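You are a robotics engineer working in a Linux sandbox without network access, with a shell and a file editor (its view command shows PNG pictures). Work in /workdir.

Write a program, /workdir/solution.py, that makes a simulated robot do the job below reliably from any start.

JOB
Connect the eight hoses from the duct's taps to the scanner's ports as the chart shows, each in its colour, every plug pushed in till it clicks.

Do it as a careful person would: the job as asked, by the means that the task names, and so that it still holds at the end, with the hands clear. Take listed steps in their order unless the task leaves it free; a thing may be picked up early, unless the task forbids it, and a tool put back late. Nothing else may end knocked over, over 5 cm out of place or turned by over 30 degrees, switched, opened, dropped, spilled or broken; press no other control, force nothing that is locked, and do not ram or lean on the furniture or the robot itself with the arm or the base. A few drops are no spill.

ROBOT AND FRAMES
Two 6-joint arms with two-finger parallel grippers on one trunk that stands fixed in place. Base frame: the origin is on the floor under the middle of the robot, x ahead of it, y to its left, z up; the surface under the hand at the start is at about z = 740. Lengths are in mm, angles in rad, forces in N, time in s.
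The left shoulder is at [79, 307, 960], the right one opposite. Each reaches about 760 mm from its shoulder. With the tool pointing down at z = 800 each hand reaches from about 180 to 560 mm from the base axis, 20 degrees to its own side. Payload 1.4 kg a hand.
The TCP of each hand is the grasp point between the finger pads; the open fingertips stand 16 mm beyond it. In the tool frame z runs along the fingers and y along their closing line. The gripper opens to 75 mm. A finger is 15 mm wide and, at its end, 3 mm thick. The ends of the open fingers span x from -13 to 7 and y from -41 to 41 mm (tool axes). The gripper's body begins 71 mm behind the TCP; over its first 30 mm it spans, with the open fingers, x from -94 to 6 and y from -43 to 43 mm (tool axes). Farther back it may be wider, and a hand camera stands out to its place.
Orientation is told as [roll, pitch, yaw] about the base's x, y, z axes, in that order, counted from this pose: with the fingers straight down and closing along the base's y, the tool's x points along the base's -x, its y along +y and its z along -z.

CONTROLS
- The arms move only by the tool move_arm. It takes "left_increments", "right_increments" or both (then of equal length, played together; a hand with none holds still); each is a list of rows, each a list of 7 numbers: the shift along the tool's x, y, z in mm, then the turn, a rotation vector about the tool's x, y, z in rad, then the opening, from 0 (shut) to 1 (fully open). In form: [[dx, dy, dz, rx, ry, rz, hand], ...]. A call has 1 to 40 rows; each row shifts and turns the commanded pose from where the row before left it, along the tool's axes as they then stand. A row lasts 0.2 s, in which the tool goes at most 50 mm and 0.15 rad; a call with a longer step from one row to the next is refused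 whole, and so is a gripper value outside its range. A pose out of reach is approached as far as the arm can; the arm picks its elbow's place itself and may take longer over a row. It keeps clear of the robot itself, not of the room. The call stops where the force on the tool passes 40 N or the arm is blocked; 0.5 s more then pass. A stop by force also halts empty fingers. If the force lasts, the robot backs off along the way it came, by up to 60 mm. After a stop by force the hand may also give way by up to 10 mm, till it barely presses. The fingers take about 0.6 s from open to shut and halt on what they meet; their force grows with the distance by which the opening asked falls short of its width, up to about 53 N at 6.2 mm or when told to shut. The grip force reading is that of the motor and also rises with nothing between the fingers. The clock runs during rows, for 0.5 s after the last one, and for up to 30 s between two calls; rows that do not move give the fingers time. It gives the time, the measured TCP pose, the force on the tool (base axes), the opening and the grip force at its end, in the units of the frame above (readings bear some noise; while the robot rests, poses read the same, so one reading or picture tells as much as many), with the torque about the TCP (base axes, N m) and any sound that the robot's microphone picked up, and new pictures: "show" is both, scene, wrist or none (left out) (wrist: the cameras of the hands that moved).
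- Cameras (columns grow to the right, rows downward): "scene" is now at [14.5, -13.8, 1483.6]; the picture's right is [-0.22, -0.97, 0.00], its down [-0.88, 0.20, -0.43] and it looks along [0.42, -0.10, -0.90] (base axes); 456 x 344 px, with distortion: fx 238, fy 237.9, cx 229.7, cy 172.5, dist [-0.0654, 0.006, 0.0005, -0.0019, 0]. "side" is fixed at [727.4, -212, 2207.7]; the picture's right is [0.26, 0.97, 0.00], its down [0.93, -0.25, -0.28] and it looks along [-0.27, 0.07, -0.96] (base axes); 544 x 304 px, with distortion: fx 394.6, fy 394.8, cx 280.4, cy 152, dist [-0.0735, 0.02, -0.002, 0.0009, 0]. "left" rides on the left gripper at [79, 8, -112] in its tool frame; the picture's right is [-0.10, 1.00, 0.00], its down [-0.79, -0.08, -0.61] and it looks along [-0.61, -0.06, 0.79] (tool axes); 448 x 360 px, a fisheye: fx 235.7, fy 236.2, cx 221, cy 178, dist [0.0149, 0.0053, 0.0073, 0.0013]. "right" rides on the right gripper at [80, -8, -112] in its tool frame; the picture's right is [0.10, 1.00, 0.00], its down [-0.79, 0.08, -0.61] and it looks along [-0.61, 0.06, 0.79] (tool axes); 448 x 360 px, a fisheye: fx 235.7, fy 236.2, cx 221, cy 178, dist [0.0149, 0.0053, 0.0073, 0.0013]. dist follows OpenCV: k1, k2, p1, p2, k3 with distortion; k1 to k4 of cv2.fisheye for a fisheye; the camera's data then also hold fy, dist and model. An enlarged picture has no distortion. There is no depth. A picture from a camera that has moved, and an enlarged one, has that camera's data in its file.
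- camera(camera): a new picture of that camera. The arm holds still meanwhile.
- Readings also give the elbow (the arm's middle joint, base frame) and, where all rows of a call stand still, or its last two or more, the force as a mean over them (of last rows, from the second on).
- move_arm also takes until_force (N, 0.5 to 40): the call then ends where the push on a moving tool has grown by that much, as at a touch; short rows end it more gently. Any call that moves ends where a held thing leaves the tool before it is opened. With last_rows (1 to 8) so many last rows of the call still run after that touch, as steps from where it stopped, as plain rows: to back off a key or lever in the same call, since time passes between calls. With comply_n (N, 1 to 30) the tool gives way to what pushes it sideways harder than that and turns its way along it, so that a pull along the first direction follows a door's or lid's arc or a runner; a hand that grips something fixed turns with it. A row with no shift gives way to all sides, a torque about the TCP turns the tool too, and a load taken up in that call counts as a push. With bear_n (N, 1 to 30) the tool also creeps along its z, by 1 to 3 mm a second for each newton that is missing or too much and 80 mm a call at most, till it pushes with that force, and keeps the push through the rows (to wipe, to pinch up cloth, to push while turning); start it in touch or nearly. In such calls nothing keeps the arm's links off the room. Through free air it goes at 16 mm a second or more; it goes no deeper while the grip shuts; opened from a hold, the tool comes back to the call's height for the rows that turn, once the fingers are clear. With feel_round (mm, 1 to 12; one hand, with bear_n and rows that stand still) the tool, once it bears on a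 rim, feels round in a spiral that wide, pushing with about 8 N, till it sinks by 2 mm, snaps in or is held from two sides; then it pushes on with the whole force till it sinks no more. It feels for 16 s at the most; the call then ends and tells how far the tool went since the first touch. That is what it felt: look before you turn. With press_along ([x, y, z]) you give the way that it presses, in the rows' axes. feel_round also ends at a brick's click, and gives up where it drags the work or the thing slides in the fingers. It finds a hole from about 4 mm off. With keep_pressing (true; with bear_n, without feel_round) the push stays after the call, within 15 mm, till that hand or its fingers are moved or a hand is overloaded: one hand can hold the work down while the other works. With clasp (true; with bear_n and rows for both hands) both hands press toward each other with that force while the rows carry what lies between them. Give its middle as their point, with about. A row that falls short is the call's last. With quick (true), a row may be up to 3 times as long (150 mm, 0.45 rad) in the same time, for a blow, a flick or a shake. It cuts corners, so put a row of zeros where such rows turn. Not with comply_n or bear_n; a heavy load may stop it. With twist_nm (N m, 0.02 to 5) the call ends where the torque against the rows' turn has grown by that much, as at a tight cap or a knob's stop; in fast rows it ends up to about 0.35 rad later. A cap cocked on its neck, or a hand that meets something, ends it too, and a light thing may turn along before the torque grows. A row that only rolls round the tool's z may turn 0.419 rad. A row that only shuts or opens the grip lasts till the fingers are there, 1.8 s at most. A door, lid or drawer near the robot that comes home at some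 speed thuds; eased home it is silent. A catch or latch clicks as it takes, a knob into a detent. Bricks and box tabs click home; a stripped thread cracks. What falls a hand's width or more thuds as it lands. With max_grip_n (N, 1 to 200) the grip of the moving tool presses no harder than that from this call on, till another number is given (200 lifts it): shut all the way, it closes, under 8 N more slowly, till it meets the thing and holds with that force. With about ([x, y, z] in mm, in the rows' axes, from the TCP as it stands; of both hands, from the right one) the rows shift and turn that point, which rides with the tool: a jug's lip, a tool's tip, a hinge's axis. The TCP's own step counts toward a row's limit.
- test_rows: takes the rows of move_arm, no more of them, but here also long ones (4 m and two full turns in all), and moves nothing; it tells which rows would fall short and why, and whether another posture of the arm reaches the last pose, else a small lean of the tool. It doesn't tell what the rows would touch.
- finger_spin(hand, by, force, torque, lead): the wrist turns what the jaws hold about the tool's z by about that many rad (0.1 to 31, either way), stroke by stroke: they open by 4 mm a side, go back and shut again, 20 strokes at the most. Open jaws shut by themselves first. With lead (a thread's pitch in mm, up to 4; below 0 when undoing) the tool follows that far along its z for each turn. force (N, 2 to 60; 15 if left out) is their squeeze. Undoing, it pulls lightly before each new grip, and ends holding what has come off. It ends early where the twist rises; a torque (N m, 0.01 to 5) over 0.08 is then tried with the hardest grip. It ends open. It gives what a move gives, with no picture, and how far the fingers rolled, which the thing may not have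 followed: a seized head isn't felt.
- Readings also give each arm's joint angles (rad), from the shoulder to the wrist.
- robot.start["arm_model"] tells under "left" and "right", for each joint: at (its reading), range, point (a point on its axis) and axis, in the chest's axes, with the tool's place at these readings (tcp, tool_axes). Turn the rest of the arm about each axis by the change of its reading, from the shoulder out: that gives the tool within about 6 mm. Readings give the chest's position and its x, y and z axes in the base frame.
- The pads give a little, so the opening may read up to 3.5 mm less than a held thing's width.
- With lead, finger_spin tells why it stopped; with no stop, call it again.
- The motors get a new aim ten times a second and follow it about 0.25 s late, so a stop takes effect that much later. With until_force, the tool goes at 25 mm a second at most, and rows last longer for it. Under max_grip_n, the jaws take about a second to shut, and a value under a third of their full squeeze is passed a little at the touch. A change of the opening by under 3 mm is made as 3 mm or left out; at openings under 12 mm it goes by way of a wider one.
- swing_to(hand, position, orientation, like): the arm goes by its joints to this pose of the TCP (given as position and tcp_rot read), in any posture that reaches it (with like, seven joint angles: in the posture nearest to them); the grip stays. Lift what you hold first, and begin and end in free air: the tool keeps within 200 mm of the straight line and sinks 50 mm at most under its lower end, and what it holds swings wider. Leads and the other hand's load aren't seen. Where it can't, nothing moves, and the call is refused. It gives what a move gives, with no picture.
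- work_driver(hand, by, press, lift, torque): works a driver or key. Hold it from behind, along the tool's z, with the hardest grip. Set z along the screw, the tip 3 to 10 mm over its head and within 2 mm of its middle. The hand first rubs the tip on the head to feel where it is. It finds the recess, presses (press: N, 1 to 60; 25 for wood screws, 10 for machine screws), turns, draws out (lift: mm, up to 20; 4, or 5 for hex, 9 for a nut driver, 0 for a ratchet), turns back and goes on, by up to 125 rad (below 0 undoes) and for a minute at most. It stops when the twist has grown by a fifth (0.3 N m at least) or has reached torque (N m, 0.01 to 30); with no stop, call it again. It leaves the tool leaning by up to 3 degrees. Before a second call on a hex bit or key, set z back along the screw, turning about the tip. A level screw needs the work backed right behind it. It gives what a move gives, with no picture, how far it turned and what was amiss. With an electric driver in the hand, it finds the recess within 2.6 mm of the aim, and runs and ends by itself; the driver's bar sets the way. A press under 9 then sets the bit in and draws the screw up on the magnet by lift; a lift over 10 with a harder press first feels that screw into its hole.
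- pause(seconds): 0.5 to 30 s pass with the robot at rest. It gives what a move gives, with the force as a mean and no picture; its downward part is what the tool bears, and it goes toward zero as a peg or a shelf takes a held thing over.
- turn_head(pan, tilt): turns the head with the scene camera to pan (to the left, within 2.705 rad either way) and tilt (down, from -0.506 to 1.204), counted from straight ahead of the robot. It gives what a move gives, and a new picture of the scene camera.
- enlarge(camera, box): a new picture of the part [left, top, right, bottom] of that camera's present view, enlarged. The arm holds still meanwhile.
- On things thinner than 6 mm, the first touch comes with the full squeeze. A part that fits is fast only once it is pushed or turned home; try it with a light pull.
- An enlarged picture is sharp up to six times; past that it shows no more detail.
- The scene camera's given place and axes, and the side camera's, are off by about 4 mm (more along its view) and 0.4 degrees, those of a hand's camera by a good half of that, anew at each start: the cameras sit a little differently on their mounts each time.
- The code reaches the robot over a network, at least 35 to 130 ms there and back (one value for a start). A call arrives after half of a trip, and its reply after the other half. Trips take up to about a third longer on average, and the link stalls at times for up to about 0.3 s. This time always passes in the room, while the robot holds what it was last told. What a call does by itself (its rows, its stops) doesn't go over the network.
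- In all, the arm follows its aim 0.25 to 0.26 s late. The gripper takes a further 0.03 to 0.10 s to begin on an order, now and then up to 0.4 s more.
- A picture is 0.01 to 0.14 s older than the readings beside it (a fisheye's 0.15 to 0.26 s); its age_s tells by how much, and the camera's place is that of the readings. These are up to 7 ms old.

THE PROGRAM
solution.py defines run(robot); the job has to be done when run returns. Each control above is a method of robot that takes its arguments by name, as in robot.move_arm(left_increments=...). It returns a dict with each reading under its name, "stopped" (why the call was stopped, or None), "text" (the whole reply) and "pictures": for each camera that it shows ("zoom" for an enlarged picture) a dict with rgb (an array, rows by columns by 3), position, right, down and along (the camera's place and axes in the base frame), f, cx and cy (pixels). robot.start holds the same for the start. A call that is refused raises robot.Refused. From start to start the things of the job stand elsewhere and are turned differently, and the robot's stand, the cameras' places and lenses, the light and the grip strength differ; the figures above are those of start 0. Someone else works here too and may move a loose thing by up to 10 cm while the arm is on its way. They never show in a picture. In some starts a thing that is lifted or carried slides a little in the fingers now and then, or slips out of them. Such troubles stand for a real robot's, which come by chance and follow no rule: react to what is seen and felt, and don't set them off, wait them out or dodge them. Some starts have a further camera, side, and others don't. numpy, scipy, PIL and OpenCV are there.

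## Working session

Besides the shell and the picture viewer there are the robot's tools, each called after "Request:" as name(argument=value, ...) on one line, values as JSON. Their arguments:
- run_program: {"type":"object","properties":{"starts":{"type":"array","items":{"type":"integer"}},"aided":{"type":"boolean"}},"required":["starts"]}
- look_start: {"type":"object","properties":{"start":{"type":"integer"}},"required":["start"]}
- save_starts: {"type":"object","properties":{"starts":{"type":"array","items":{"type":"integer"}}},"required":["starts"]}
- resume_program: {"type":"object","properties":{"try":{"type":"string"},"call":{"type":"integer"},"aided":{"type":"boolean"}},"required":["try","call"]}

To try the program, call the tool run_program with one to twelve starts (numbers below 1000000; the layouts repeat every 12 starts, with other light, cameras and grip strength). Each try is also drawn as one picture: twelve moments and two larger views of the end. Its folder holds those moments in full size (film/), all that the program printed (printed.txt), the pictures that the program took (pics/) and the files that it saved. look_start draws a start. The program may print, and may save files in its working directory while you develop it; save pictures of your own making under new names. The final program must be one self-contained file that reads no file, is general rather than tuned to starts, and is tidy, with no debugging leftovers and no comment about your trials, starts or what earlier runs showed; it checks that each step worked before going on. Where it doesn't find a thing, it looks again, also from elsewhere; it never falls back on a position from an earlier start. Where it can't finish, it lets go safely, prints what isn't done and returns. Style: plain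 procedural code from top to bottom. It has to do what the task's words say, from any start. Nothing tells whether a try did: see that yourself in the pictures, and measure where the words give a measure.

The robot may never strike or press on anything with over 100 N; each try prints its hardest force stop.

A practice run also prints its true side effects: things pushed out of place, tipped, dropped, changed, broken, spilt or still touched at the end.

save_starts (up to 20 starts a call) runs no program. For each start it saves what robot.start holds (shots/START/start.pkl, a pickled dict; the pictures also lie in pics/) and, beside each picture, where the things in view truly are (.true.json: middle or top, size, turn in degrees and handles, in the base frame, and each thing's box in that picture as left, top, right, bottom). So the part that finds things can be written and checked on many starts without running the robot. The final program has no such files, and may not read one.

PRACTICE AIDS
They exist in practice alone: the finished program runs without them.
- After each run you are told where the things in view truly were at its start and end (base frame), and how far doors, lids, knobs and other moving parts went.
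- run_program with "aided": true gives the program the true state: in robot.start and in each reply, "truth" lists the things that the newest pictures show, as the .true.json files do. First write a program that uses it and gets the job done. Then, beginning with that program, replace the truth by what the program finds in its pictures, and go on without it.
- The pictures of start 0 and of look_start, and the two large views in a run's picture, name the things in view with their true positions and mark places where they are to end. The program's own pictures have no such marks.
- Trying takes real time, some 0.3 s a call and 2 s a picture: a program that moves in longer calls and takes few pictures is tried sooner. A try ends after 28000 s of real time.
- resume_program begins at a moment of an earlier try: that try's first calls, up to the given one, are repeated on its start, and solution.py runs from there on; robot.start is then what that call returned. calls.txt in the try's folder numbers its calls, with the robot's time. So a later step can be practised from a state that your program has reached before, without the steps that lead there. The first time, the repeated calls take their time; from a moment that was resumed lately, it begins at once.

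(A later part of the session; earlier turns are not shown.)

```bash
cd /workdir; cat src/p5_plates.py src/p6_grips.py
```

```text
# ---------------------------------------------------------------- seeing holes

def plate_of(name):
    return next(plate for plate, (names, _) in PLATES.items() if name in names)


def hole_frame(name):
    """A hole's place and the plate's axes, as the head camera saw them."""
    frame = STATE["frame"][plate_of(name)]
    return placed(frame, HOLES[name]), frame[1]


def hole_pattern(name, step, rim):
    """Points of the plate around a hole, and up to rim beyond its edge, in the hole's frame, and how white it is there."""
    x0, x1, y0, y1 = PLATES[plate_of(name)][1]
    y = HOLES[name][1]
    points = grid((x0 + 0.5 - rim, x1 - 1 + rim, max(y0 + 1 - rim, y - 64), min(y1 - 1 + rim, y + 64)), step, 0)
    look = sample(blur(STATE["look"][plate_of(name)], 0.8 * step), 2 * (points[..., 1::-1] - (y0, x0) + RIM))
    return points - HOLES[name] * (1, 1, 0), look


def marks(white, valid, sigma):
    """Small bright and dark marks of a picture, with its shading taken out and a spread of 1."""
    valid = valid.astype(np.float32)
    fine, coarse = (blur(white * valid, s) / np.maximum(blur(valid, s), 1e-3) for s in (sigma, 4 * sigma + 3))
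    relief = (fine - coarse) * valid
    return relief / max(np.sqrt(np.sum(relief**2) / max(valid.sum(), 1)), 1e-3)


def search_hole(pic, name, hole, rim):
    """Frames near the expected one in which a hand camera's picture resembles the plate, the best first."""
    step, reach = 1.5, 24
    points, look = hole_pattern(name, step, rim)
    pattern = marks(look, np.ones_like(look), 1.0)
    area = grid(np.r_[points[0, 0, 0], points[-1, -1, 0], points[0, 0, 1], points[-1, -1, 1]]
                + step * reach * np.array([-1, 1, -1, 1]), step, 0)
    white = blur(np.minimum(whiteness(pic["rgb"]) + 1, 200), 1.5)
    found = []
    for *lean, rise in itertools.product((-6, -3, 0, 3, 6), (-6, -3, 0, 3, 6), (-4, 0, 4), range(-21, 22, 7)):
        frame = hole[0] + UP * rise, turn(np.radians(lean)) @ hole[1]
        view = sample(white, project(pic, placed(frame, area)))
        relief = np.clip(marks(view, view > 0, 1.0), -2, 2.5)
        cell, score = peak(cv2.matchTemplate(relief, pattern, cv2.TM_CCOEFF_NORMED))
        found.append((score, (placed(frame, [*(cell - reach) * step, 0]), frame[1])))
    return [frame for _, frame in sorted(found, key=lambda item: -item[0])]


def fit_hole(pic, name, hole, plug, spread, sigmas, rim=0):
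    """The hole's frame that lays the plate's pattern best on a picture, and how well (1 is perfect).

    spread is how far the frame may stray: along the picture's axes (mm), then in its turn (degrees).
    """
    def posed(x):
        return hole[0] + camera_axes(pic) @ (x * spread)[:3], turn(np.radians(x * spread)[3:]) @ hole[1]

    def relief(x):
        return marks(sample(white, project(pic, placed(posed(x), points))), valid, 1.0)[valid]

    x, score = np.zeros(6), 0.0
    for sigma in sigmas:
        points, look = hole_pattern(name, sigma, rim)
        white = blur(whiteness(pic["rgb"]), 0.5 * sigma + 0.3)
        pixels = project(pic, placed(posed(x), points))
        valid = ((pixels > 6) & (pixels < np.subtract(white.shape[::-1], 7))).all(axis=2)
        for part in (BODY, PIN):
            valid &= outside(pic, placed(plug, part), pixels.reshape(-1, 2)).reshape(valid.shape) > 3
        if valid.mean() < 0.2:
            return hole, 0.0
        pattern = marks(look, valid, 1.0)[valid]
        x = solve(lambda x: relief(x) - pattern, x, 1.2, 0.03, rounds=14)
        score = float(np.mean(relief(x) * pattern))
    return posed(x), score

# ---------------------------------------------------------------- holding plugs

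# In the tool's frame: the camera's line of sight to the fingertips, the way a held pin points, and where
# the middle of a plug comes to sit when it is taken from the table or in the air.
SIGHT = unit([-79.0, 0.0, 112.0])
PIN_WAY = unit([np.sin(np.radians(54)), 0.0, np.cos(np.radians(54))])
TABLE_GRIP = 7.0 * PIN_WAY + 11.8 * SIGHT
AIR_GRIP = 7.6 * PIN_WAY + 9.8 * SIGHT
# Ways to hand a hose over: the holding hand's heading, the taking hand's heading and by how much it leans back
# (all in degrees), and how far ahead of the robot the free plug hangs.
HANDOVERS = ((87, 90, 0, 345), (-6, 34, 3, 430), (-15, 15, 2, 430), (87, 90, 5, 345), (72, 62, 4, 400), (24, 50, 4, 410))
HANGING_HEIGHT, SHOWING_HEIGHT = 1025.0, 1295.0


def held_plug(hand):
    """The held plug's frame in the base frame."""
    tool, held = pose(hand), STATE["held"][hand]
    return placed(tool, held[0]), tool[1] @ held[1]


def note_held(hand, plug):
    position, axes = pose(hand)
    STATE["held"][hand] = axes.T @ (plug[0] - position), axes.T @ plug[1]


def grips(hand):
    """Whether the shut fingers have anything between them, if only the hose."""
    return STATE["opening"][hand] == 0 and reading(hand, "grip_width") > 0.8


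def holds(hand):
    """Whether a plug is still between the fingers."""
    if hand in STATE["held"] and not 11.0 < reading(hand, "grip_width") < 17.0:
        log("LOST", hand, reading(hand, "grip_width"))  # DEV
        del STATE["held"][hand]
    return hand in STATE["held"]


def carry(goals, speed=170.0):
    """Moves hands and checks that they get there with what they hold."""
    holding = [hand for hand in SIDE if holds(hand)]
    if move(goals, speed)["stopped"]:
        raise Trouble("an arm was held up")
    if not all([holds(hand) for hand in holding]):
        raise Trouble("a plug slipped out")


def inspect(hand, colour, pic=None):
    """Measures how the plug sits in the fingers; with a picture given, the last measure is kept to if it fits."""
    plug, quality = held_plug(hand), 0.0
    if pic is not None:
        plug, quality = refine_plug(pic, plug, [1, 1, 1, 2, 1.5, 1.5])
        log("  track", hand, quality)  # DEV
    if quality < 0.55:
        pic = close_up(hand, placed(held_plug(hand), [TIP, -0.8 * TIP]), 8)
        plug = held_plug(hand)
        guesses = [(plug[0] + plug[1][:, 0] * shift, plug[1]) for shift in range(-9, 10, 3)]
        plug, misfit = fit_plug(coloured(pic, colour, plug[0]), guesses, [4, 4, 0.1, 0.1, 0.1, 1])
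        plug, quality = sharpened(pic, plug, (-7, -3.5, 0, 3.5, 7), (-12, 0, 12))
        dev_plug("held", hand, pic, plug, misfit, quality)  # DEV
        if misfit > 0.4:
            raise Trouble("the plug does not show between the fingers")
    note_held(hand, plug)


def grip_lean(hand):
    """The angle (degrees) between the fingers and the held plug's pin."""
    pin = STATE["held"][hand][1][:, 0]
    return np.degrees(np.arctan2(pin[0], pin[2]))


def grip_fault(hand, lean=53.0):
    """How far the grip is from one that can push the plug home; up to 1 will do."""
    middle, axes = STATE["held"][hand]
    past_tips = (middle - (5, 0, 16)) @ axes[:, 0]
    return max(abs(grip_lean(hand) - lean) / 10, abs(axes[1, 0]) / 0.15, abs(past_tips + 6) / 5, abs(middle @ SIGHT - 9) / 7.5)


def close_on(hand, plug):
    """Shuts the fingers on a plug, which they centre and straighten; returns whether they hold it."""
    note_held(hand, plug)
    middle, axes = STATE["held"][hand]
    STATE["held"][hand] = middle * (1, 0, 1), turn_onto(axes[:, 0], axes[:, 0] * (1, 0, 1)) @ axes
    grip(hand, 0)
    return holds(hand)


def taking_pose(hand, middle, pin, heading, lean_back=0.0):
    """The tool pose that takes a hanging plug from the hand's own side; leaning back (degrees) clears the hose."""
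    pin_way = turn([0, np.radians(lean_back), 0]) @ PIN_WAY
    axes = plug_axes(pin, level(-heading * SIDE[hand])) @ plug_axes(pin_way, SIGHT).T
    return middle - axes @ AIR_GRIP, axes


def showing_pose(hand, way):
    """The pose in which a hand, rolled on its side, lets the free plug hang in front of the robot."""
    heading, _, _, ahead = way
    axes = tool_axes(-heading * SIDE[hand], 82) @ turn(UP * np.radians(90 * SIDE[hand]))
    return (ahead, 0, SHOWING_HEIGHT) + 90 * level((90 - heading) * SIDE[hand]), axes


def hang_out(hand):
    """Raises a hose beside the rig, letting it swing round in front of the hand so that it hangs free of it."""
    x, y, z = pose(hand)[0]
    if z > SHOWING_HEIGHT - 40:
        return
    y = SIDE[hand] * max(SIDE[hand] * y, SIDE[hand] * beside_rig(hand, 330)[1])
    top = (430, y, SHOWING_HEIGHT - 10)
    if z > 1000:
        carry({hand: in_line(hand, top, 60, np.clip(-np.degrees(joints(hand)[5]), -90, 90))})
    carry({hand: in_line(hand, (np.clip(x, 340, 440), y, 1060), 30)})
    carry({hand: in_line(hand, top, 60, 90 * SIDE[hand])})


def find_hanging(hand, colour, expected, reach):
    pic = close_up(hand, expected, 0.75 * reach + 28)
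    found = hanging_plugs(coloured(pic, colour, expected), expected, reach)
    if not found:
        return None
    plug, misfit = min(found, key=lambda fit: fit[1] + np.linalg.norm(fit[0][0] - expected) / 2000)
    quality = 0  # DEV
    if reach < 50:
        plug, quality = sharpened(pic, plug, leans=(-8, 8))
    dev_plug("hanging", hand, pic, plug, misfit, quality)  # DEV
    return plug


def spot_hanging(hand, colour, way):
    """Has the other hand show its hose, lets the swinging die down and finds the free plug's middle from afar."""
    _, heading, _, ahead = way
    expected = np.array([ahead, 0.0, HANGING_HEIGHT])
    hang_out(OTHER[hand])
    STATE["opening"][hand] = 1.0
    for shift in (0 * UP, -40 * UP, 70 * UP):
        position, axes = taking_pose(hand, expected + shift, -UP, heading)
        carry({OTHER[hand]: showing_pose(OTHER[hand], way), hand: (position - 140 * axes @ SIGHT, axes)})
        call("pause", seconds=4)
        plug = find_hanging(hand, colour, expected, 130)
        if plug is not None:
            log("  hangs at", (plug[0] - expected).round(), way)  # DEV
            return plug[0]
    raise Trouble("the hanging plug is not in view")


def close_in(hand, colour, middle, way):
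    """Brings the open fingers round a hanging plug and returns its frame; None if the hose keeps it away from them.

    A hand that leans back from the start, to leave a bent hose room, also stays wide open and follows the
    plug's sideways slant only in part, so that the hose passes between the fingers' heels.
    """
    _, heading, lean_back, _ = way
    roomy, untouched, sideways = lean_back > 0, -UP, level(90 - heading * SIDE[hand])
    for standoff in (60, 24, 0, 0, 0, 0, 0):
        slant = unit(untouched - 0.45 * roomy * (untouched @ sideways) * sideways)
        position, axes = taking_pose(hand, middle, slant, heading, lean_back)
        STATE["opening"][hand] = 1.0 if standoff > 30 or roomy else 42 / 75
        tool = position - standoff * axes @ SIGHT, axes
        if not (reaches(hand, position, axes, 0.02) and reaches(hand, *tool, 0.0)):
            return None
        if move({hand: tool}, 100 if standoff else 60)["stopped"]:
            return None
        plug = find_hanging(hand, colour, middle, 25 + standoff / 3) or find_hanging(hand, colour, middle, 70)
        if plug is None:
            return None
        middle = plug[0]
        off, pin = pose(hand)[1].T @ (middle - pose(hand)[0]) - AIR_GRIP, pose(hand)[1].T @ plug[1][:, 0]
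        if standoff < 30 and off @ SIGHT > standoff + 20 - lean_back:
            return None
        if standoff or off @ SIGHT < 3.5:
            untouched = plug[1][:, 0]
        if standoff:
            continue
        if (abs(off @ PIN_WAY) < 2.6 and -5 < off @ SIGHT < 3.5 and abs(off[1]) < 7
                and angle_between(pin * (1, 0.3 if roomy else 1, 1), PIN_WAY) < 8):
            return plug
        if off @ SIGHT >= 3.5:
            lean_back = min(lean_back + 3, 6)
        call("pause", seconds=1.5)
    return None


def take_hanging(hand, colour):
    """Takes the plug that hangs under the other hand and returns whether that worked.

    If the hose's bend is in the way, the plug is met from another side.
    """
    for way in HANDOVERS:
        for _ in range(2):
            plug = close_in(hand, colour, spot_hanging(hand, colour, way), way)
            if plug is not None and close_on(hand, plug):
                inspect(hand, colour)
                if grip_fault(hand) < 0.95:
                    return True
                log("NOTE poor grip %.2f" % grip_fault(hand))  # DEV
            relax(hand, opening=60)
            carry({hand: shifted(hand, -100 * unit(pose(hand)[1] @ SIGHT * (1, 1, 0)))})
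            if plug is None:
                break
    return False


def hand_back(hand):
    """Leaves a hose to the other hand, letting go of the plug near where it is going to hang."""
    place = np.array([HANDOVERS[0][3], 15 * SIDE[hand], HANGING_HEIGHT])
    carry({OTHER[hand]: showing_pose(OTHER[hand], HANDOVERS[0]), hand: upright(hand, -75 * SIDE[hand], place)})
    let_go(hand)
```

```bash
cd /workdir; cat src/p7_table.py
```

```text
# ---------------------------------------------------------------- hoses on the table

def box(x, y, z):
    return np.array(list(itertools.product(x, y, z)), float)


def arches():
    """Boxes, in the rig's frame, round the hoses that are already connected."""
    return [box((-12, 180), (min(TAPS[tap][1], PORTS[port][1]) - 12, max(TAPS[tap][1], PORTS[port][1]) + 12), (40, 195))
            for tap, port, _ in STATE["done"]]


SCANNER, DUCT = box((-48, 20), (-180, 180), (0, 42)), box((120, 200), (-238, 238), (0, 110))
CHART = box((265, 420), (-222, 222), (0, 350))
CAMERA = box((67, 95), (-20, 20), (-128, -100))
FINGERTIP = np.array([3.0, 0.0, 16.0])


def gripper(opening):
    """Points on the wedge-shaped fingers and on the gripper's body, in the tool's frame."""
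    fingers = [box((back, 5), (-opening / 2 - thick, opening / 2 + thick), (z,))
               for back, thick, z in ((-8, 3, 16), (-30, 10, -8), (-52, 17, -31), (-92, 26, -55))]
    return np.vstack([*fingers, box((-94, -45, 6), (-43, 0, 43), (-80,)), box((-74, -14), (-30, 30), (-120, -170))])


def reaches(hand, position, axes, room=0.08):
    """Whether the hand gets to a pose with room to spare in its joints, clear of the robot's platform."""
    points = placed((position, axes), np.vstack([gripper(20), STATE["mount"][hand][1]]))
    points[-1, 0] -= 30
    on_platform = (points[:, 0] < 165) & (abs(points[:, 1]) < 450) & (points[:, 2] < 915)
    return slack(hand, position, axes) >= room and not on_platform.any()


def clears_rig(position, axes, margin):
    """Whether the open hand can come straight down to a pose and stay so far (mm) from the rig."""
    origin, rig_axes = STATE["frame"]["scanner"]
    local = (placed((position, axes), np.vstack([gripper(36), CAMERA])) - origin) @ rig_axes
    local = np.vstack([local, local + 35 * UP, local + 70 * UP])
    return not any(((local > solid.min(0) - margin) & (local < solid.max(0) + margin)).all(axis=1).any()
                   for solid in (SCANNER, DUCT, CHART, *arches()))


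def is_free(hand, position, axes):
    """Whether the hand can come down to a pose, even if that turns out to lie a little nearer or farther off."""
    nearer, farther = position - (18, 10 * SIDE[hand], 0), position + 12 * level(arm_bearing(hand, position))
    return (reaches(hand, position, axes) and clears_rig(position, axes, 6) and reaches(hand, nearer, axes, -1)
            and all(reaches(hand, farther + height * UP, axes, 0.02) for height in (0, 70)))


def beside_rig(hand, distance, x=0.0, z=LYING):
    """The place that lies so far to a hand's side of the rig's middle, x beyond the port row and at height z."""
    return placed(STATE["frame"]["scanner"], (x, SIDE[hand] * distance, 0)) * (1, 1, 0) + z * UP


def top_view(rgb, eye, bounds, colour, z=LYING):
    """A picture of these bounds of the table, one pixel to the mm, with its share of a hose colour outside the rig."""
    view = {"rgb": rgb, "share": colour_share(rgb, colour, 1), "position": eye, "right": (0, 1, 0), "down": (1, 0, 0),
            "along": (0, 0, -1), "f": eye[2] - z, "cx": eye[1] - bounds[2], "cy": eye[0] - bounds[0]}
    for solid in (box((132, 184), (-199, 199), (70, 110)), CHART, *arches()) if eye[2] > 1300 else ():
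        outline = cv2.convexHull(project(view, placed(STATE["frame"]["scanner"], solid)).astype(np.int32))
        cv2.fillConvexPoly(view["share"], outline, 0)
    return view


def on_table(view, pixel):
    return view["position"] + (pixel[1] - view["cy"], pixel[0] - view["cx"], -view["f"])


def survey(hand, colour):
    """The head camera's view of the table on a hand's side of the rig."""
    bounds = (150, 790, *np.sort(np.round([beside_rig(hand, 110)[1], beside_rig(hand, 640)[1]])))
    eye = turn_head(np.arctan2(np.mean(bounds[2:]), 400), 0.95)["position"]
    return top_view(head_view(grid(bounds, 1, LYING), 2, 2), eye, bounds, colour)


def failures_near(point):
    return sum(np.linalg.norm(point[:2] - place[:2]) < 30 for place in STATE["failed at"])


def grasp_pose(plug, skew, lean):
    """The tool pose that takes a lying plug, leaning (degrees) toward its pin."""
    axes = tool_axes(np.degrees(np.arctan2(-plug[1][1, 0], -plug[1][0, 0])) + skew, -lean)
    return plug[0] - axes @ TABLE_GRIP, axes


def best_plug(hand, view):
    """The easiest way to take a lying plug, as (cost, plug, skew of the hand, opening); None if none can be taken."""
    thick = cv2.morphologyEx(view["share"], cv2.MORPH_OPEN, disc(9))
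    choices = []
    for (plug, misfit), skew in itertools.product(lying_plugs(view, [3, 3, 0.01, 0.01, 0.01, 15]), (0, -6, 6, -12, 12)):
        if is_free(hand, *grasp_pose(plug, skew, 35)):
            behind = placed((plug[0], turn(UP * np.radians(skew)) @ plug[1]), grid((-130, -30, -45, 45), 1, 0))
            under_hand = sample(thick, project(view, behind)).sum() / 330
            cost = 3 * under_hand + 8 * misfit + (skew / 12)**2 + 2.5 * failures_near(plug[0])
            for opening in (33, 27):
                lane = grid((-24, 12, 11, opening / 2 + 10), 1, -4)
                beside = sample(view["share"], project(view, placed(plug, np.vstack([lane, lane * (1, -1, 1)])))).sum() / 37
                choices.append((cost + beside + (33 - opening) / 12, plug, skew, opening))
    dev_choices(hand, view, choices)  # DEV
    return min(choices, key=lambda choice: choice[0], default=None)


def come_over(hand, tool, height):
    """Brings the open hand to this height over a pose on the table, from above."""
    lifts = [lift for lift in (60, 30, 0) if not lift or slack(hand, tool[0] + UP * (height + lift), tool[1]) > 0.03]
    carry({hand: (tool[0] + UP * (height + lifts[0]), tool[1])})
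    carry({hand: (tool[0] + UP * height, tool[1])}, 120)


def find_lying(hand, colour, expected, reach):
    """A lying plug as the hand's camera sees it, within reach (mm) of where it is expected."""
    pic = close_up(hand, expected[0], reach + 24)
    found = [(np.linalg.norm((plug[0] - expected[0])[:2]), plug)
             for plug, _ in lying_plugs(coloured(pic, colour, expected[0]), [4, 4, 5, 4, 4, 15])
             if angle_between(plug[1][:, 0], expected[1][:, 0]) < 30]
    distance, plug = min(found, key=lambda item: item[0], default=(np.inf, None))
    if distance > reach:
        raise Trouble("the plug is not where it was seen")
    quality = 0  # DEV
    if reach < 20:
        plug, quality = sharpened(pic, plug)
    dev_plug("lying", hand, pic, plug, 0, quality)  # DEV
    return plug


def touch_down(hand, tool):
    """Lowers a hand slowly to a pose at which it may meet the table; the lag of its joints then says nothing of their sag."""
    sag = STATE["sag"][hand]
    move({hand: tool}, 45)
    STATE["sag"][hand] = sag


def feel_down(hand):
    """Lowers a hand by steps of its shoulder till the fingertips rest on the table."""
    step = 0.016 * np.eye(6)[1]
    for _ in range(6):
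        tip = placed(pose(hand), FINGERTIP)
        free_fall = -jacobian(hand, joints(hand), tip)[2] @ step
        play({hand: [STATE["aim"][hand] + step] * 2})
        log("  feel", round(free_fall, 1), (placed(pose(hand), FINGERTIP) - tip).round(1), round(placed(pose(hand), FINGERTIP)[2], 1))  # DEV
        if (tip - placed(pose(hand), FINGERTIP))[2] < 0.5 * free_fall:
            return


def pick_plug(hand, colour, plug, skew, opening):
    """Takes a lying plug, looking at it again on the way down. If the hand comes to rest on something, it leans less."""
    STATE["opening"][hand] = 50 / 75
    come_over(hand, grasp_pose(plug, skew, 35), 70)
    plug = find_lying(hand, colour, plug, 34)
    STATE["opening"][hand] = opening / 75
    lean, correction = 35, np.zeros(3)
    for tries in range(5):
        position, axes = grasp_pose(plug, skew, lean)
        if not clears_rig(position, axes, -5):
            raise Trouble("the plug lies too near the rig")
        carry({hand: (position + correction + 20 * UP, axes)}, 100)
        if tries:
            touch_down(hand, (position + correction, axes))
            if pose(hand)[0][2] > position[2] + 4:
                feel_down(hand)
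        plug = find_lying(hand, colour, plug, 16)
        off, pin = pose(hand)[1].T @ (plug[0] - pose(hand)[0]) - TABLE_GRIP, pose(hand)[1].T @ plug[1][:, 0]
        if abs(off @ PIN_WAY) < 3.3 + 0.3 * tries and abs(off[1]) < opening / 2 - 8 and off @ SIGHT < 3.2 + 0.4 * tries:
            if close_on(hand, plug):
                return
            raise Trouble("the fingers did not close on the plug")
        if tries:
            correction += 0.7 * (position - pose(hand)[0]) * (1, 1, 0)
            lean = max(lean - 3 * (off @ SIGHT > 3.5), 28)
        else:
            lean = np.clip(np.degrees(np.arctan2(pin[0], pin[2])) - 20, 28, 39)
        while lean > 33 and not reaches(hand, *grasp_pose(plug, skew, lean), 0.04):
            lean -= 1
    raise Trouble("the fingers do not get down to the plug")


def hose_pieces(view):
    """Short straight pieces of hose in a view of the table: how crowded each is, its middle and its bearing."""
    scores = []
    for bearing in range(0, 180, 15):
        along, across, _ = abs(np.moveaxis(grid((-28, 28, -28, 28), 1, 0) @ turn(UP * np.radians(bearing)), -1, 0))
        line, lanes = (along < 9) & (across < 1.8), (along < 12) & (across > 7) & (across < 22)
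        scores.append(cv2.filter2D(view["share"], -1, line / line.sum() - 3 * lanes / lanes.sum()))
    score, bearings = np.max(scores, axis=0), 15 * np.argmax(scores, axis=0)
    pieces = []
    for row, column in sorted(np.argwhere(score > 0.4), key=lambda cell: -score[tuple(cell)]):
        middle = on_table(view, (column, row))
        if all(np.linalg.norm(middle - piece[1]) > 9 for piece in pieces):
            pieces.append((1 - score[row, column], middle, bearings[row, column]))
    return pieces


def pinch_pose(place, axes):
    return place - axes @ FINGERTIP, axes


def best_pinch(hand, view):
    """The best way to take a hose itself, close behind a plug: its cost, the place, the tool's axes and the way to the plug."""
    plugs = [on_table(view, pixel) for pixel, _ in lumps(view["share"], 5.5)]
    choices = []
    for (crowding, middle, bearing), turned in itertools.product(hose_pieces(view), (0, 180)):
        way = level(bearing + turned)
        from_plug = min([abs(np.linalg.norm(plug - middle) - 85) / 35 + angle_between(plug - middle, way) / 20
                         for plug in plugs] + [4])
        cost = 3 * crowding + from_plug + 2 * failures_near(middle)
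        for back, skew, tilt in itertools.product((0, 180), (0, -15, 15, -30, 30), (10, -10, 25, 38, 46)):
            choices.append((cost + (skew / 25)**2 + abs(tilt - 10) / 30, middle, bearing + turned + back + skew, tilt, way))
    best = None
    for cost, middle, heading, tilt, way in sorted(choices, key=lambda choice: choice[0]):
        if best is not None and cost > best[0]:
            break
        tool = pinch_pose(middle - 10 * UP, tool_axes(heading, tilt))
        if is_free(hand, *tool):
            cost += 6 * max(0.6 - arm_joints(hand, *tool)[2], 0) + 1.5 * (not clears_rig(*tool, 20))
            if best is None or cost < best[0]:
                best = cost, middle, tool[1], way
                chosen = middle, heading, tilt, cost  # DEV
    if best is not None: dev_pinch(view, *chosen)  # DEV
    return best


def find_hose(hand, colour, middle, axes):
    """The point of a hose near this one, and at its height, that the hand can take, as the hand's camera sees it."""
    bounds = np.round(np.repeat(middle[:2], 2)) + (-60, 60, -60, 60)
    pic = close_up(hand, middle, 60)
    view = top_view(sample(pic["rgb"], project(pic, grid(bounds, 1, middle[2]))), pic["position"], bounds, colour, middle[2])
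    pieces = [place for _, place, bearing in hose_pieces(view)
              if abs(level(bearing) @ axes[:, 1]) < 0.75 and np.linalg.norm(place - middle) < 35
              and arm_joints(hand, *pinch_pose(place, axes))[2] > 0.3]
    if not pieces:
        raise Trouble("the hose is not where it was seen")
    return min(pieces, key=lambda place: np.linalg.norm(place - middle))


def pinch_hose(hand, colour, middle, axes):
    """Takes a hose itself, with the fingertips resting lightly on the table.

    The camera judges the hose's place by its height; after a miss, that is known from where the table was felt.
    """
    for _ in range(3):
        STATE["opening"][hand] = 32 / 75
        come_over(hand, pinch_pose(middle, axes), 45)
        middle = find_hose(hand, colour, middle, axes)
        carry({hand: pinch_pose(middle + 10 * UP, axes)}, 80)
        if placed(pose(hand), FINGERTIP)[2] > TABLE + 42:
            raise Trouble("the hand is held up over the hose")
        touch_down(hand, pinch_pose(middle - 8 * UP, axes))
        feel_down(hand)
        dev_image("down", overlay(close_up(hand, placed(pose(hand), FINGERTIP), 40), text="%d down" % _N[0]))  # DEV
        grip(hand, 0)
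        log("pinched", reading(hand, "grip_width"), placed(pose(hand), FINGERTIP) - middle, "elbow", joints(hand)[2])  # DEV
        middle[2] = placed(pose(hand), FINGERTIP)[2] + 1
        carry({hand: rise(hand, pose(hand)[0][2] + 40)}, 100)
        if grips(hand):
            return
    raise Trouble("the fingers did not close on the hose")


def joined_to(view, middle):
    """The coloured patch in a view of the table to which a point belongs."""
    labels = cv2.connectedComponents((view["share"] > 0.5).astype(np.uint8))[1]
    label = labels[tuple(np.round(project(view, middle)).astype(int)[::-1])]
    return ((labels == label) & (labels > 0)).astype(np.float32)


def bend_side(view, middle, way):
    """1 if the hose that is taken here bends round to the left of the way to its plug, else -1."""
    behind = grid((-100, -10, -50, 50), 1, 0)
    seen = sample(joined_to(view, middle), project(view, placed((middle, plug_axes(way, UP)), behind)))
    return 1 if (seen * behind[..., 1]).sum() > 0 else -1


def crosswise(hand, place, plug_ahead):
    """A pose at this place that holds a pinched hose square to the arm, the plug beside the fingers pointing inward."""
    sign = -1 if plug_ahead else 1
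    poses = [(place, tool_axes(arm_bearing(hand, place) + sign * SIDE[hand] * turned, sign * tilt))
             for turned in (88, 70, 50) for tilt in (10, 25, 0, 40)]
    return next((tool for tool in poses if reaches(hand, *tool)), within_reach(hand, *in_line(hand, place, 55)))


def lay_down(hand, plug_ahead=False, bend=0):
    """Lays the hose that a hand holds beside the rig, going sideways as it does so in order to spread the two ends.

    A hose that is still low down is first drawn out from the rig.
    """
    STATE["held"].pop(hand, None)
    distance, x = STATE["free spot"][hand]
    aside = SIDE[hand] * bend
    first = beside_rig(hand, distance, x, 850) if pose(hand)[0][2] < 850 else beside_rig(hand, 350, x, 1220)
    for place in (first, beside_rig(hand, distance - 40, x + 90 * aside, 990), beside_rig(hand, distance, x - 30 * aside, 778)):
        move({hand: crosswise(hand, place, plug_ahead)}, 140)
    grip(hand, 45)
    move({hand: rise(hand, 900)})


def free_spot(hand, view, middle):
    """Where the hose that is taken here is best laid down again: how far to the side, and how far beyond the port row."""
    own = joined_to(view, middle)
    others = view["share"] * (1 - own * (own.sum() < 3000))

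    def cost(spot):
        place, plug = beside_rig(hand, *spot), beside_rig(hand, spot[0] - 90, spot[1])
        covered = [sample(others, project(view, area)).sum()
                   for area in (place + grid((-75, 75, -110, 110), 1, 0), plug + grid((-60, 60, -45, 45), 1, 0))]
        return covered[0] + 2 * covered[1] + 4 * np.linalg.norm((plug - (380, 300 * SIDE[hand], 0))[:2])
    return min(itertools.product((385, 420, 455), range(20, 201, 20)), key=cost)


def pick_up(near, colour):
    """Picks a hose of this colour up by a plug. If no plug lies well, or only the very fingertips get it, a hose is laid anew."""
    park(*SIDE)
    for hand in (near, OTHER[near]):
        view = survey(hand, colour)
        plug = best_plug(hand, view)
        pinch = best_pinch(hand, view) if plug is None or plug[0] > 5 else None
        if pinch is not None and (plug is None or pinch[0] + 4 < plug[0]):
            _, middle, axes, way = pinch
            STATE["failed at"].append(middle)
            STATE["free spot"][hand] = free_spot(hand, view, middle)
            log("spot", STATE["free spot"][hand], bend_side(view, middle, way))  # DEV
            pinch_hose(hand, colour, middle, axes)
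            lay_down(hand, way @ axes[:, 0] < 0, bend_side(view, middle, way))
            return
        if plug is not None:
            STATE["failed at"].append(plug[1][0])
            STATE["free spot"][hand] = free_spot(hand, view, plug[1][0])
            pick_plug(hand, colour, *plug[1:])
            carry({hand: rise(hand, pose(hand)[0][2] + 110)}, 100)
            inspect(hand, colour)
            middle, axes = STATE["held"][hand]
            if middle @ SIGHT > 15.6 or abs(axes[1, 0]) > 0.045:
                log("NOTE shallow grip")  # DEV
                lay_down(hand)
            STATE["failed at"].clear()
            return
    raise Trouble(f"no {colour} hose can be taken")
```

```bash
cd /workdir; cat src/p8_insert.py src/p9_main.py
```

```text
# ---------------------------------------------------------------- pushing plugs home

def plug_tip(hand):
    return placed(held_plug(hand), TIP)


def upright(hand, heading, tip, normal=UP):
    """The tool pose that puts the held plug's tip at this place, its pin against normal and the hand toward heading."""
    held = STATE["held"][hand]
    axes = plug_axes(-normal, level(heading)) @ plug_axes(held[1][:, 0], SIGHT).T
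    return tip - axes @ placed(held, TIP), axes


def expected_hole(hand, name):
    """Where a hand will find a hole by its own readings, which differ from the head camera's."""
    place, axes = hole_frame(name)
    return place + STATE["hole offset"][hand], axes


def pushing(hand, q, force):
    """How far the commands have to lead these joint angles for the held plug's tip to push with this force (N)."""
    tip = placed(arm_pose(hand, q), placed(STATE["held"][hand], TIP))
    return jacobian(hand, q, tip).T @ force / 1000 / STIFFNESS


def pressing(hand, q, normal, force):
    """The lead that presses the pin into its hole with this force; None if there is no room for it.

    The push slants forward, and outward if need be, as the command of the soft arm has to stay clear of the robot.
    """
    forward = arm_pose(hand, q)[1][:, 2] * (1, 1, 0)
    for extra in (0, 0.06, 0.12, 0.18):
        lead = pushing(hand, q, force * ((0.37 + 0.75 * extra) * forward + 0.7 * extra * level(0) - normal))
        if all(reaches(hand, *arm_pose(hand, q + share * lead), 0.02) for share in (0.5, 1)):
            return lead
    return None


def best_heading(hand, name, place):
    """The heading (degrees) nearest to the arm's own in which a hand stays clear of the hoses and has room to press."""
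    inward = -SIDE[hand]
    wanted = inward * arm_bearing(hand, place)
    if name in TAPS:
        hoses = [(tap, port) for tap, port, _ in STATE["chart"] if -inward * (TAPS[name] - TAPS[tap])[1] >= 0]
        beyond = max(-inward * (0.45 * TAPS[tap] + 0.55 * PORTS[port] - TAPS[name])[1] for tap, port in hoses)
        wanted = max(wanted, np.degrees(np.arctan2(beyond + 72, 92)))
    else:
        wanted = np.clip(wanted, 10, 42)
    for force, widest in ((34, 80 if name in TAPS else 50), (15, 80), (0, 80)):
        for heading in sorted(range(0, widest + 1, 2), key=lambda heading: abs(heading - wanted)):
            low, high = (upright(hand, inward * heading, place + UP * height) for height in (-8, 60))
            if reaches(hand, *low) and reaches(hand, *high) and pressing(hand, arm_joints(hand, *low), UP, force) is not None:
                return inward * heading
    raise Trouble(f"hole {name} is out of reach")


def hover(hand, name, height):
    """The pose with the held plug's tip at this height over a hole, or as near to that as the arm reaches."""
    place = expected_hole(hand, name)[0]
    return within_reach(hand, *upright(hand, best_heading(hand, name, place), place + UP * height))


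def find_hole(hand, name):
    """The frame of a hole as the camera of the hand above it sees it; None if it doesn't show.

    Little is printed near the outermost ports, so there the plate's edges are matched too.
    """
    expected, plug, rim = expected_hole(hand, name), held_plug(hand), 6 if name in "18" else 0
    pic = close_up(hand, expected[0], 85)
    fits = [fit_hole(pic, name, frame, plug, [8, 8, 8, 5, 5, 5], (2.5, 1.2), rim)
            for frame in search_hole(pic, name, expected, rim)[:3]]
    hole, score = fit_hole(pic, name, max(fits, key=lambda fit: fit[1])[0], plug, [1, 1, 1, 0.3, 0.3, 0.3], (1.2,))
    dev_hole("find", hand, name, pic, hole, score)  # DEV
    if score < 0.76 or np.degrees(np.linalg.norm(turn_vector(hole[1] @ expected[1].T))) > 11:
        return None
    STATE["hole offset"][hand] = hole[0] - hole_frame(name)[0]
    return hole


def watch_hole(hand, name, colour, hole):
    """Measures anew how the plug sits in the fingers and where the hole is; None if the hole doesn't show.

    From low down the plate's distance can't be judged, so there it is taken from the arm's readings.
    """
    pic = close_up(hand, [hole[0], placed(held_plug(hand), -0.4 * TIP)], 30)
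    inspect(hand, colour, pic)
    spread = [3, 3, 2, 1, 1, 1] if (pic["position"] - hole[0]) @ hole[1][:, 2] > 42 else [3, 3, 0.01, 0.4, 0.4, 0.1]
    seen, score = fit_hole(pic, name, hole, held_plug(hand), spread, (2.5, 1.2, 0.6))
    dev_hole("watch", hand, name, pic, seen, score)  # DEV
    return seen if score > 0.55 else None


def landing(hand, hole):
    """How far ahead and left of the hole the tip lands if the shoulder lowers it, and its height over the plate.

    Also gives how each of the three changes with the joints (mm per rad).
    """
    q, tip, normal = joints(hand), plug_tip(hand), hole[1][:, 2]
    left = level(np.degrees(q[0]) + 90)
    rates = jacobian(hand, q, tip)
    ahead = unit(np.cross(left, normal))
    ways = np.array([ahead - normal * (ahead @ rates[:, 1]) / (normal @ rates[:, 1]), np.cross(normal, ahead), normal])
    return ways @ (tip - hole[0]), ways @ rates


def depth_in(hand, hole):
    """How deep the pin is in the hole, from where the camera's line of sight to the hole passes the pin."""
    eye, (middle, axes) = hand_camera(hand)["position"], held_plug(hand)
    return TIP[0] - np.linalg.lstsq(np.column_stack([axes[:, 0], eye - hole[0]]), eye - middle, rcond=None)[0][0]


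def nudge(hand, joint, change):
    """Turns one joint a little while the others stay where their friction holds them."""
    before, way = joints(hand), np.eye(6)[joint] * np.sign(change)
    aim = np.where(way, before + change + STATE["sag"][hand] + way * FRICTION, STATE["aim"][hand])
    play({hand: [aim, aim]})
    note_sag(hand, before, way)
    log("  nudge", joint, round(1000 * change, 1), "got", np.round(1000 * (joints(hand) - before), 1))  # DEV


def planar_steps(hand):
    """The joint steps that take the tip 1 mm forward, 1 mm down, or pitch the hand about it by 1 degree."""
    q = joints(hand)
    rates = jacobian(hand, q, plug_tip(hand))[:, 1:4]
    return np.pad(np.linalg.inv([level(np.degrees(q[0])) @ rates, -rates[2], np.degrees([1, 1, 1])]).T, ((0, 0), (1, 2)))


def line_up(hand, name, colour, heading, hole, short, aside):
    """Brings the tip just over the plate, about so many mm short and left of the hole; None if it fails."""
    for tries in range(12):
        (ahead, left, height), rates = landing(hand, hole)
        normal = hole[1][:, 2]
        lean = angle_between(held_plug(hand)[1][:, 0], -normal)
        if tries > 4 and height > 12:
            raise Trouble("the hand is held back")
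        if not (tries and -4.5 < ahead + short < 1.5 and abs(left) < 5 and 2.5 < height < 10 and lean < 2.5):
            goal = hole[0] + normal * (6.5 if tries else 20) - short * level(np.degrees(joints(hand)[0]))
            carry({hand: upright(hand, heading, goal, normal)}, 60)
        elif abs(left - aside) > 0.6 + 0.07 * tries:
            nudge(hand, 4, (aside - left) / rates[1, 4])
        else:
            return hole
        hole = watch_hole(hand, name, colour, hole)
        if hole is None:
            break
    return None


def slide_in(hand, hole, beyond):
    """Sets the tip down and slides it forward under a light load till it drops or is beyond mm past the hole."""
    (_, _, height), rates = landing(hand, hole)
    forward = planar_steps(hand)[0]
    load = pushing(hand, joints(hand), -2 * hole[1][:, 2])
    start = STATE["aim"][hand].copy()
    start[1] = joints(hand)[1] + STATE["sag"][hand][1] + FRICTION[1] - height / rates[2, 1]
    play({hand: [start, start, start + 0.6 * load, start + load]})
    for way in np.arange(2, 19, 1.5):
        ahead, _, height = landing(hand, hole)[0]
        log("   slide", way, landing(hand, hole)[0].round(1))  # DEV
        if height < -3.2 or ahead > beyond:
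            break
        play({hand: [start + load + forward * way]})
    rest = joints(hand) + STATE["sag"][hand]
    play({hand: [rest + share * load for share in (1.5, 2.5, 2.5, 1.2, 1.2)]})


def is_in(hand, hole):
    """Whether the pin is in the hole's mouth at least."""
    _, left, height = landing(hand, hole)[0]
    return depth_in(hand, hole) > 2.3 and height < -1.8 and abs(left) < 3


def enter(hand, name, colour):
    """Puts the held plug's pin into a hole as far as it slides freely; returns the hole's frame."""
    sag = STATE["sag"][hand]
    for short, aside, beyond in ((0, 0, 2), (1.5, 0, 4), (1, 1.2, 3), (1, -1.2, 3), (4, 0, 6), (2, 2.2, 4), (2, -2.2, 4)):
        inspect(hand, colour)
        if grip_fault(hand) > 1.15:
            raise Trouble("the plug has shifted in the fingers")
        hole = find_hole(hand, name)
        if hole is None:
            log("NOTE hole not found")  # DEV
            carry({hand: hover(hand, name, 40 + 10 * short)}, 60)
            continue
        hole = line_up(hand, name, colour, best_heading(hand, name, hole[0]), hole, short, aside)
        if hole is not None:
            dev_try(hand, name, hole)  # DEV
            slide_in(hand, hole, beyond)
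            hole = watch_hole(hand, name, colour, hole)
            log("ENTER", hand, name, aside, hole and depth_in(hand, hole), hole and is_in(hand, hole))  # DEV
        if hole is not None and is_in(hand, hole):
            return hole
        STATE["sag"][hand] = sag
        carry({hand: rise(hand, pose(hand)[0][2] + 50)}, 60)
    raise Trouble(f"the pin does not find hole {name}")


def press(hand, name, normal, force):
    """Pushes the pin along its hole, rocking it a little, with as much of this force (N) as there is room for.

    Notes a click. Returns False if the other arm was in the way.
    """
    rest = joints(hand) + STATE["sag"][hand]
    for force in range(force, 0, -2):
        lead = pressing(hand, rest, normal, force)
        if lead is not None:
            rock = 2.5 * planar_steps(hand)[2]
            leads = [lead / 2, lead, lead + rock, lead - rock, lead + rock, lead - rock, lead / 2, lead / 30, lead / 30]
            log("  press", force)  # DEV
            text = play({hand: [np.clip(rest + lead, LOW, HIGH) for lead in leads]}, quick=True)["text"]
            if "snap" in text:
                STATE["clicked"].add(name)
                log("SEAT", hand, name, "%d%s" % (force, "s" * int(grip_lean(hand) < 42)))  # DEV
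            return "other arm" not in text
    return True


def start_in(hand, name, colour, hole):
    """Pushes an entered pin through the hole's seal, entering it anew if it only stood on the rim; returns the hole's frame."""
    for tries in range(3):
        if tries:
            carry({hand: rise(hand, pose(hand)[0][2] + 50)}, 60)
            hole = enter(hand, name, colour)
        for force in (14, 20):
            press(hand, name, hole[1][:, 2], force)
            hole = watch_hole(hand, name, colour, hole) or hole
            log("SEAL", hand, name, force, depth_in(hand, hole))  # DEV
            if name in STATE["clicked"] or depth_in(hand, hole) > 5.5:
                return hole
            if depth_in(hand, hole) < 2.3:
                break
    raise Trouble(f"the pin does not go into hole {name}")


def pull_out(hand):
    """Draws a pin that is not yet home straight out of its hole."""
    rest, height = joints(hand) + STATE["sag"][hand], plug_tip(hand)[2]
    for force in (6, 10, 14, 18, 24, 30):
        lead = pushing(hand, rest, -force * held_plug(hand)[1][:, 0])
        play({hand: [np.clip(rest + lead, LOW, HIGH)]}, quick=True)
        log("  pull", force, plug_tip(hand)[2] - height)  # DEV
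        if plug_tip(hand)[2] > height + 12:
            return


def relax(hand, opening):
    """Opens the fingers (mm), with the arm pushing no longer."""
    STATE["held"].pop(hand, None)
    STATE["opening"][hand] = opening / 75
    play({hand: [joints(hand) + STATE["sag"][hand]] * 3})
    STATE["aim"][hand] = joints(hand) + STATE["sag"][hand]


def grip_anew(hand, colour, plug):
    """Opens the fingers and takes a plug that stands in its hole in the proper grip."""
    relax(hand, opening=29)
    facing, correction = pose(hand)[1][:, 2] * (1, 1, 0), np.zeros(3)
    for _ in range(5):
        axes = plug_axes(plug[1][:, 0], facing) @ plug_axes(PIN_WAY, SIGHT).T
        position = plug[0] - axes @ AIR_GRIP
        touch_down(hand, (position + correction, axes))
        correction = np.clip(correction + 0.6 * (position - pose(hand)[0]), -8, 8)
        pic = close_up(hand, placed(plug, [0.7 * TIP, -0.8 * TIP]), 14)
        plug, misfit = fit_plug(coloured(pic, colour, plug[0]), [plug], [5, 5, 3, 0.1, 1, 1])
        plug, quality = sharpened(pic, plug)
        dev_plug("standing", hand, pic, plug, misfit, quality)  # DEV
        off = abs(pose(hand)[1].T @ (plug[0] - pose(hand)[0]) - AIR_GRIP)
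        if misfit > 0.4 or (off < (2.5, 4, 2.5)).all():
            break
    if misfit > 0.4 or (off > (4.5, 7, 4.5)).any() or not close_on(hand, plug):
        raise Trouble("the fingers do not get round the plug in its hole")
    inspect(hand, colour)


def steepen(hand, colour):
    """Tilts the hand up about a plug that stands in its hole, holding it lightly, so that the wrist can push harder."""
    (position, axes), (middle, held_axes) = pose(hand), STATE["held"][hand]
    for angle in np.radians(np.arange(grip_lean(hand) - 33, 5, -3)):
        tilted = axes @ turn([0, angle, 0])
        goal = position + (axes - tilted) @ middle - 2 * UP, tilted
        if reaches(hand, *goal, 0.15):
            play({hand: [STATE["aim"][hand]] * 4}, max_grip_n=4)
            log("  light", reading(hand, "grasp_force"), reading(hand, "grip_width"), np.degrees(angle))  # DEV
            touch_down(hand, goal)
            play({hand: [STATE["aim"][hand]] * 4}, max_grip_n=200)
            log("NOTE tilted %.0f" % np.degrees(turn_vector(axes.T @ pose(hand)[1])[1]), reading(hand, "grasp_force"), (pose(hand)[0] - goal[0]).round(1))  # DEV
            STATE["held"][hand] = middle, turn([0, -angle, 0]) @ held_axes
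            inspect(hand, colour)
            return


def seat(hand, name, colour, hole, give_way=False):
    """Pushes a plug that stands in its hole harder and harder till it clicks; returns the hole's frame.

    With give_way it stops as soon as the other arm is in the way.
    """
    depth, normal = 7.5, hole[1][:, 2]
    for tries, force in enumerate((28, 34, 40, 38, 44, 50, 38, 44, 50, 44, 50, 50)):
        if name in STATE["clicked"]:
            break
        try:
            if not holds(hand) or tries in (6, 9) or tries and grip_fault(hand, min(grip_lean(hand), 53)) > 1.3:
                axes = plug_axes(-normal, pose(hand)[1][:, 2])
                grip_anew(hand, colour, (hole[0] - axes @ (TIP - (depth, 0, 0)), axes))
            if tries > 2 or pressing(hand, joints(hand) + STATE["sag"][hand], normal, force) is None:
                steepen(hand, colour)
            hole = placed(held_plug(hand), TIP - (depth, 0, 0)), hole[1]
            if not press(hand, name, normal, force) and give_way:
                break
            seen = watch_hole(hand, name, colour, hole) if name not in STATE["clicked"] else None
            if seen is not None:
                hole, depth = seen, depth_in(hand, seen)
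                log("  depth", depth)  # DEV
                if depth > 12.1:
                    STATE["clicked"].add(name)
                    log("NOTE no click heard")  # DEV
        except Trouble as trouble:
            log("TROUBLE", trouble)  # DEV
            print(f"hole {name}: {trouble}")
            let_go(hand)
    return hole


def let_go(hand):
    """Opens the fingers round their plug and draws them back."""
    relax(hand, opening=26)
    position, axes = pose(hand)
    ways = [UP * 20 - back * axes @ SIGHT for back in (36, 24, 12)]
    move({hand: shifted(hand, next((way for way in ways if reaches(hand, position + way, axes, 0.02)), UP * 20))}, 100)

# ---------------------------------------------------------------- the job

ATTEMPTS = 11         # for one hose, before the next one has its turn
TIME_LIMIT = 9000.0   # s, after which nothing new is begun


def side_by_side(near):
    """Carries both plugs, pins down, to in front of the robot; the near hand's is the farther out.

    If the upper hand of a handover points ahead or outward, both first turn inward, which parts their wrists.
    """
    for _ in range(3):
        if any(pose(hand)[0][2] > SHOWING_HEIGHT - 40 and SIDE[hand] * pose(hand)[1][1, 2] > -0.25 for hand in SIDE):
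            move({hand: (pose(hand)[0], turn(-0.45 * SIDE[hand] * UP) @ pose(hand)[1]) for hand in SIDE})
    carry({hand: upright(hand, -50 * SIDE[hand], np.array([430 if hand == near else 370, 95 * SIDE[hand], 1020]))
           for hand in SIDE})


def secure(near, colour):
    """Gets both plugs of one hose into the two hands, each in a grip that can push it home."""
    for _ in range(9):
        holding = [hand for hand in SIDE if holds(hand)]
        if not holding:
            pick_up(near, colour)
        elif len(holding) == 1:
            if not take_hanging(OTHER[holding[0]], colour):
                log("NOTE no handover")  # DEV
                recover(near, keep=False)
        else:
            side_by_side(near)
            for hand in SIDE:
                inspect(hand, colour)
            worst = max(SIDE, key=grip_fault)
            log("faults", [round(grip_fault(hand), 2) for hand in SIDE])  # DEV
            if grip_fault(worst) <= 1:
                return
            hand_back(worst)
    raise Trouble("the plugs do not sit well in the fingers")


def start_both(near, holes, colour):
    """Puts both plugs of a hose into their holes so far that they stand by themselves; returns the holes' frames.

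    Both pins are entered before either is pushed, so that a failure is easily undone.
    """
    secure(near, colour)
    dev_checkpoint()  # DEV
    for heights in ((130, 170), (55, 55)):
        carry({hand: hover(hand, name, height) for (hand, name), height in zip(holes.items(), heights)})
    frames = {hand: enter(hand, name, colour) for hand, name in holes.items()}
    for hand, name in holes.items():
        frames[hand] = start_in(hand, name, colour, frames[hand])
        STATE["in seal"].append(hand)
    STATE["in seal"].clear()
    return frames


def recover(near, keep):
    """After a failed step: frees the hands, except that one which holds a plug may keep it.

    Of two, the one that has held longer lets go, since the hose may have caught on it.
    """
    holding = [hand for hand in reversed(list(STATE["held"])) if holds(hand)]
    while STATE["in seal"]:
        if STATE["in seal"][-1] in holding:
            pull_out(STATE["in seal"][-1])
        STATE["in seal"].pop()
    aloft = holding or [hand for hand in (near, OTHER[near]) if grips(hand) and pose(hand)[0][2] > TABLE + 45][:1]
    for hand in SIDE:
        if hand not in aloft and STATE["opening"][hand] == 0:
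            relax(hand, opening=40)
    move({hand: rise(hand, 1040 if aloft else 900) for hand in SIDE}, 100)
    for hand in aloft:
        settle(hand)
    if len(aloft) == 2:
        aloft.sort(key=lambda hand: max(grip_fault(hand), 0.9))
        try:
            side_by_side(near)
            hand_back(aloft[1])
        except Trouble:
            if all([holds(hand) for hand in SIDE]):
                let_go(min(SIDE, key=lambda hand: pose(hand)[0][2]))
            raise
    if aloft:
        park(OTHER[aloft[0]])
        if not (holding and keep):
            lay_down(aloft[0])


def push_both(near, holes, colour, frames):
    """Pushes both plugs home, the tap's first unless the other arm hinders it, and takes each hand out of the way."""
    frames[near] = seat(near, holes[near], colour, frames[near], give_way=True)
    first = near if holes[near] in STATE["clicked"] else OTHER[near]
    for hand in (first, OTHER[first]):
        seat(hand, holes[hand], colour, frames[hand])
        let_go(hand)
        move({hand: rise(hand, 980)})
        if hand == first:
            move({hand: shifted(hand, 150 * level(90 * SIDE[hand]))})


def connect(tap, port, colour):
    """Tries to connect one hose, beginning anew when a step fails; ends with both hands free."""
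    near = "left" if TAPS[tap][1] > 0 else "right"
    holes = {near: tap, OTHER[near]: port}
    for attempt in range(ATTEMPTS + 3):
        giving_up = attempt >= ATTEMPTS or LINK["readings"]["t"] > TIME_LIMIT
        try:
            if attempt or any(map(grips, SIDE)):
                recover(near, keep=attempt % 3 and not giving_up)
            if giving_up:
                return
            log("======", (tap, port, colour)); dev_checkpoint()  # DEV
            frames = start_both(near, holes, colour)
        except Trouble as trouble:
            log("TROUBLE", trouble)  # DEV
            print(f"{colour} hose from {tap} to {port}: {trouble}")
        else:
            STATE["done"].append((tap, port, colour))
            push_both(near, holes, colour, frames)
            return


def put_away():
    """Lets go of whatever is still held and takes the hands clear."""
    for hand in SIDE:
        try:
            if STATE["opening"][hand] == 0:
                let_go(hand)
            park(hand)
        except Trouble as trouble:
            print(f"{hand} hand: {trouble}")


def run(robot):
    try:
        if dev_restore(robot): return dev_rest()  # DEV
        begin(robot)
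        park(*SIDE)
        STATE["chart"] = sorted(study_rig(), key=lambda row: (row[2] != "red", abs(TAPS[row[0]][1])))
        for row in 2 * STATE["chart"]:
            if row not in STATE["done"]:
                connect(*row)
    except Trouble as trouble:
        print(f"Stopped: {trouble}")
    put_away()
    dev_end()  # DEV
    missing = [name for name in HOLES if name not in STATE["clicked"]]
    print(f"Not done: no plug has clicked into {', '.join(missing)}" if missing else "All eight hoses are connected.")
```

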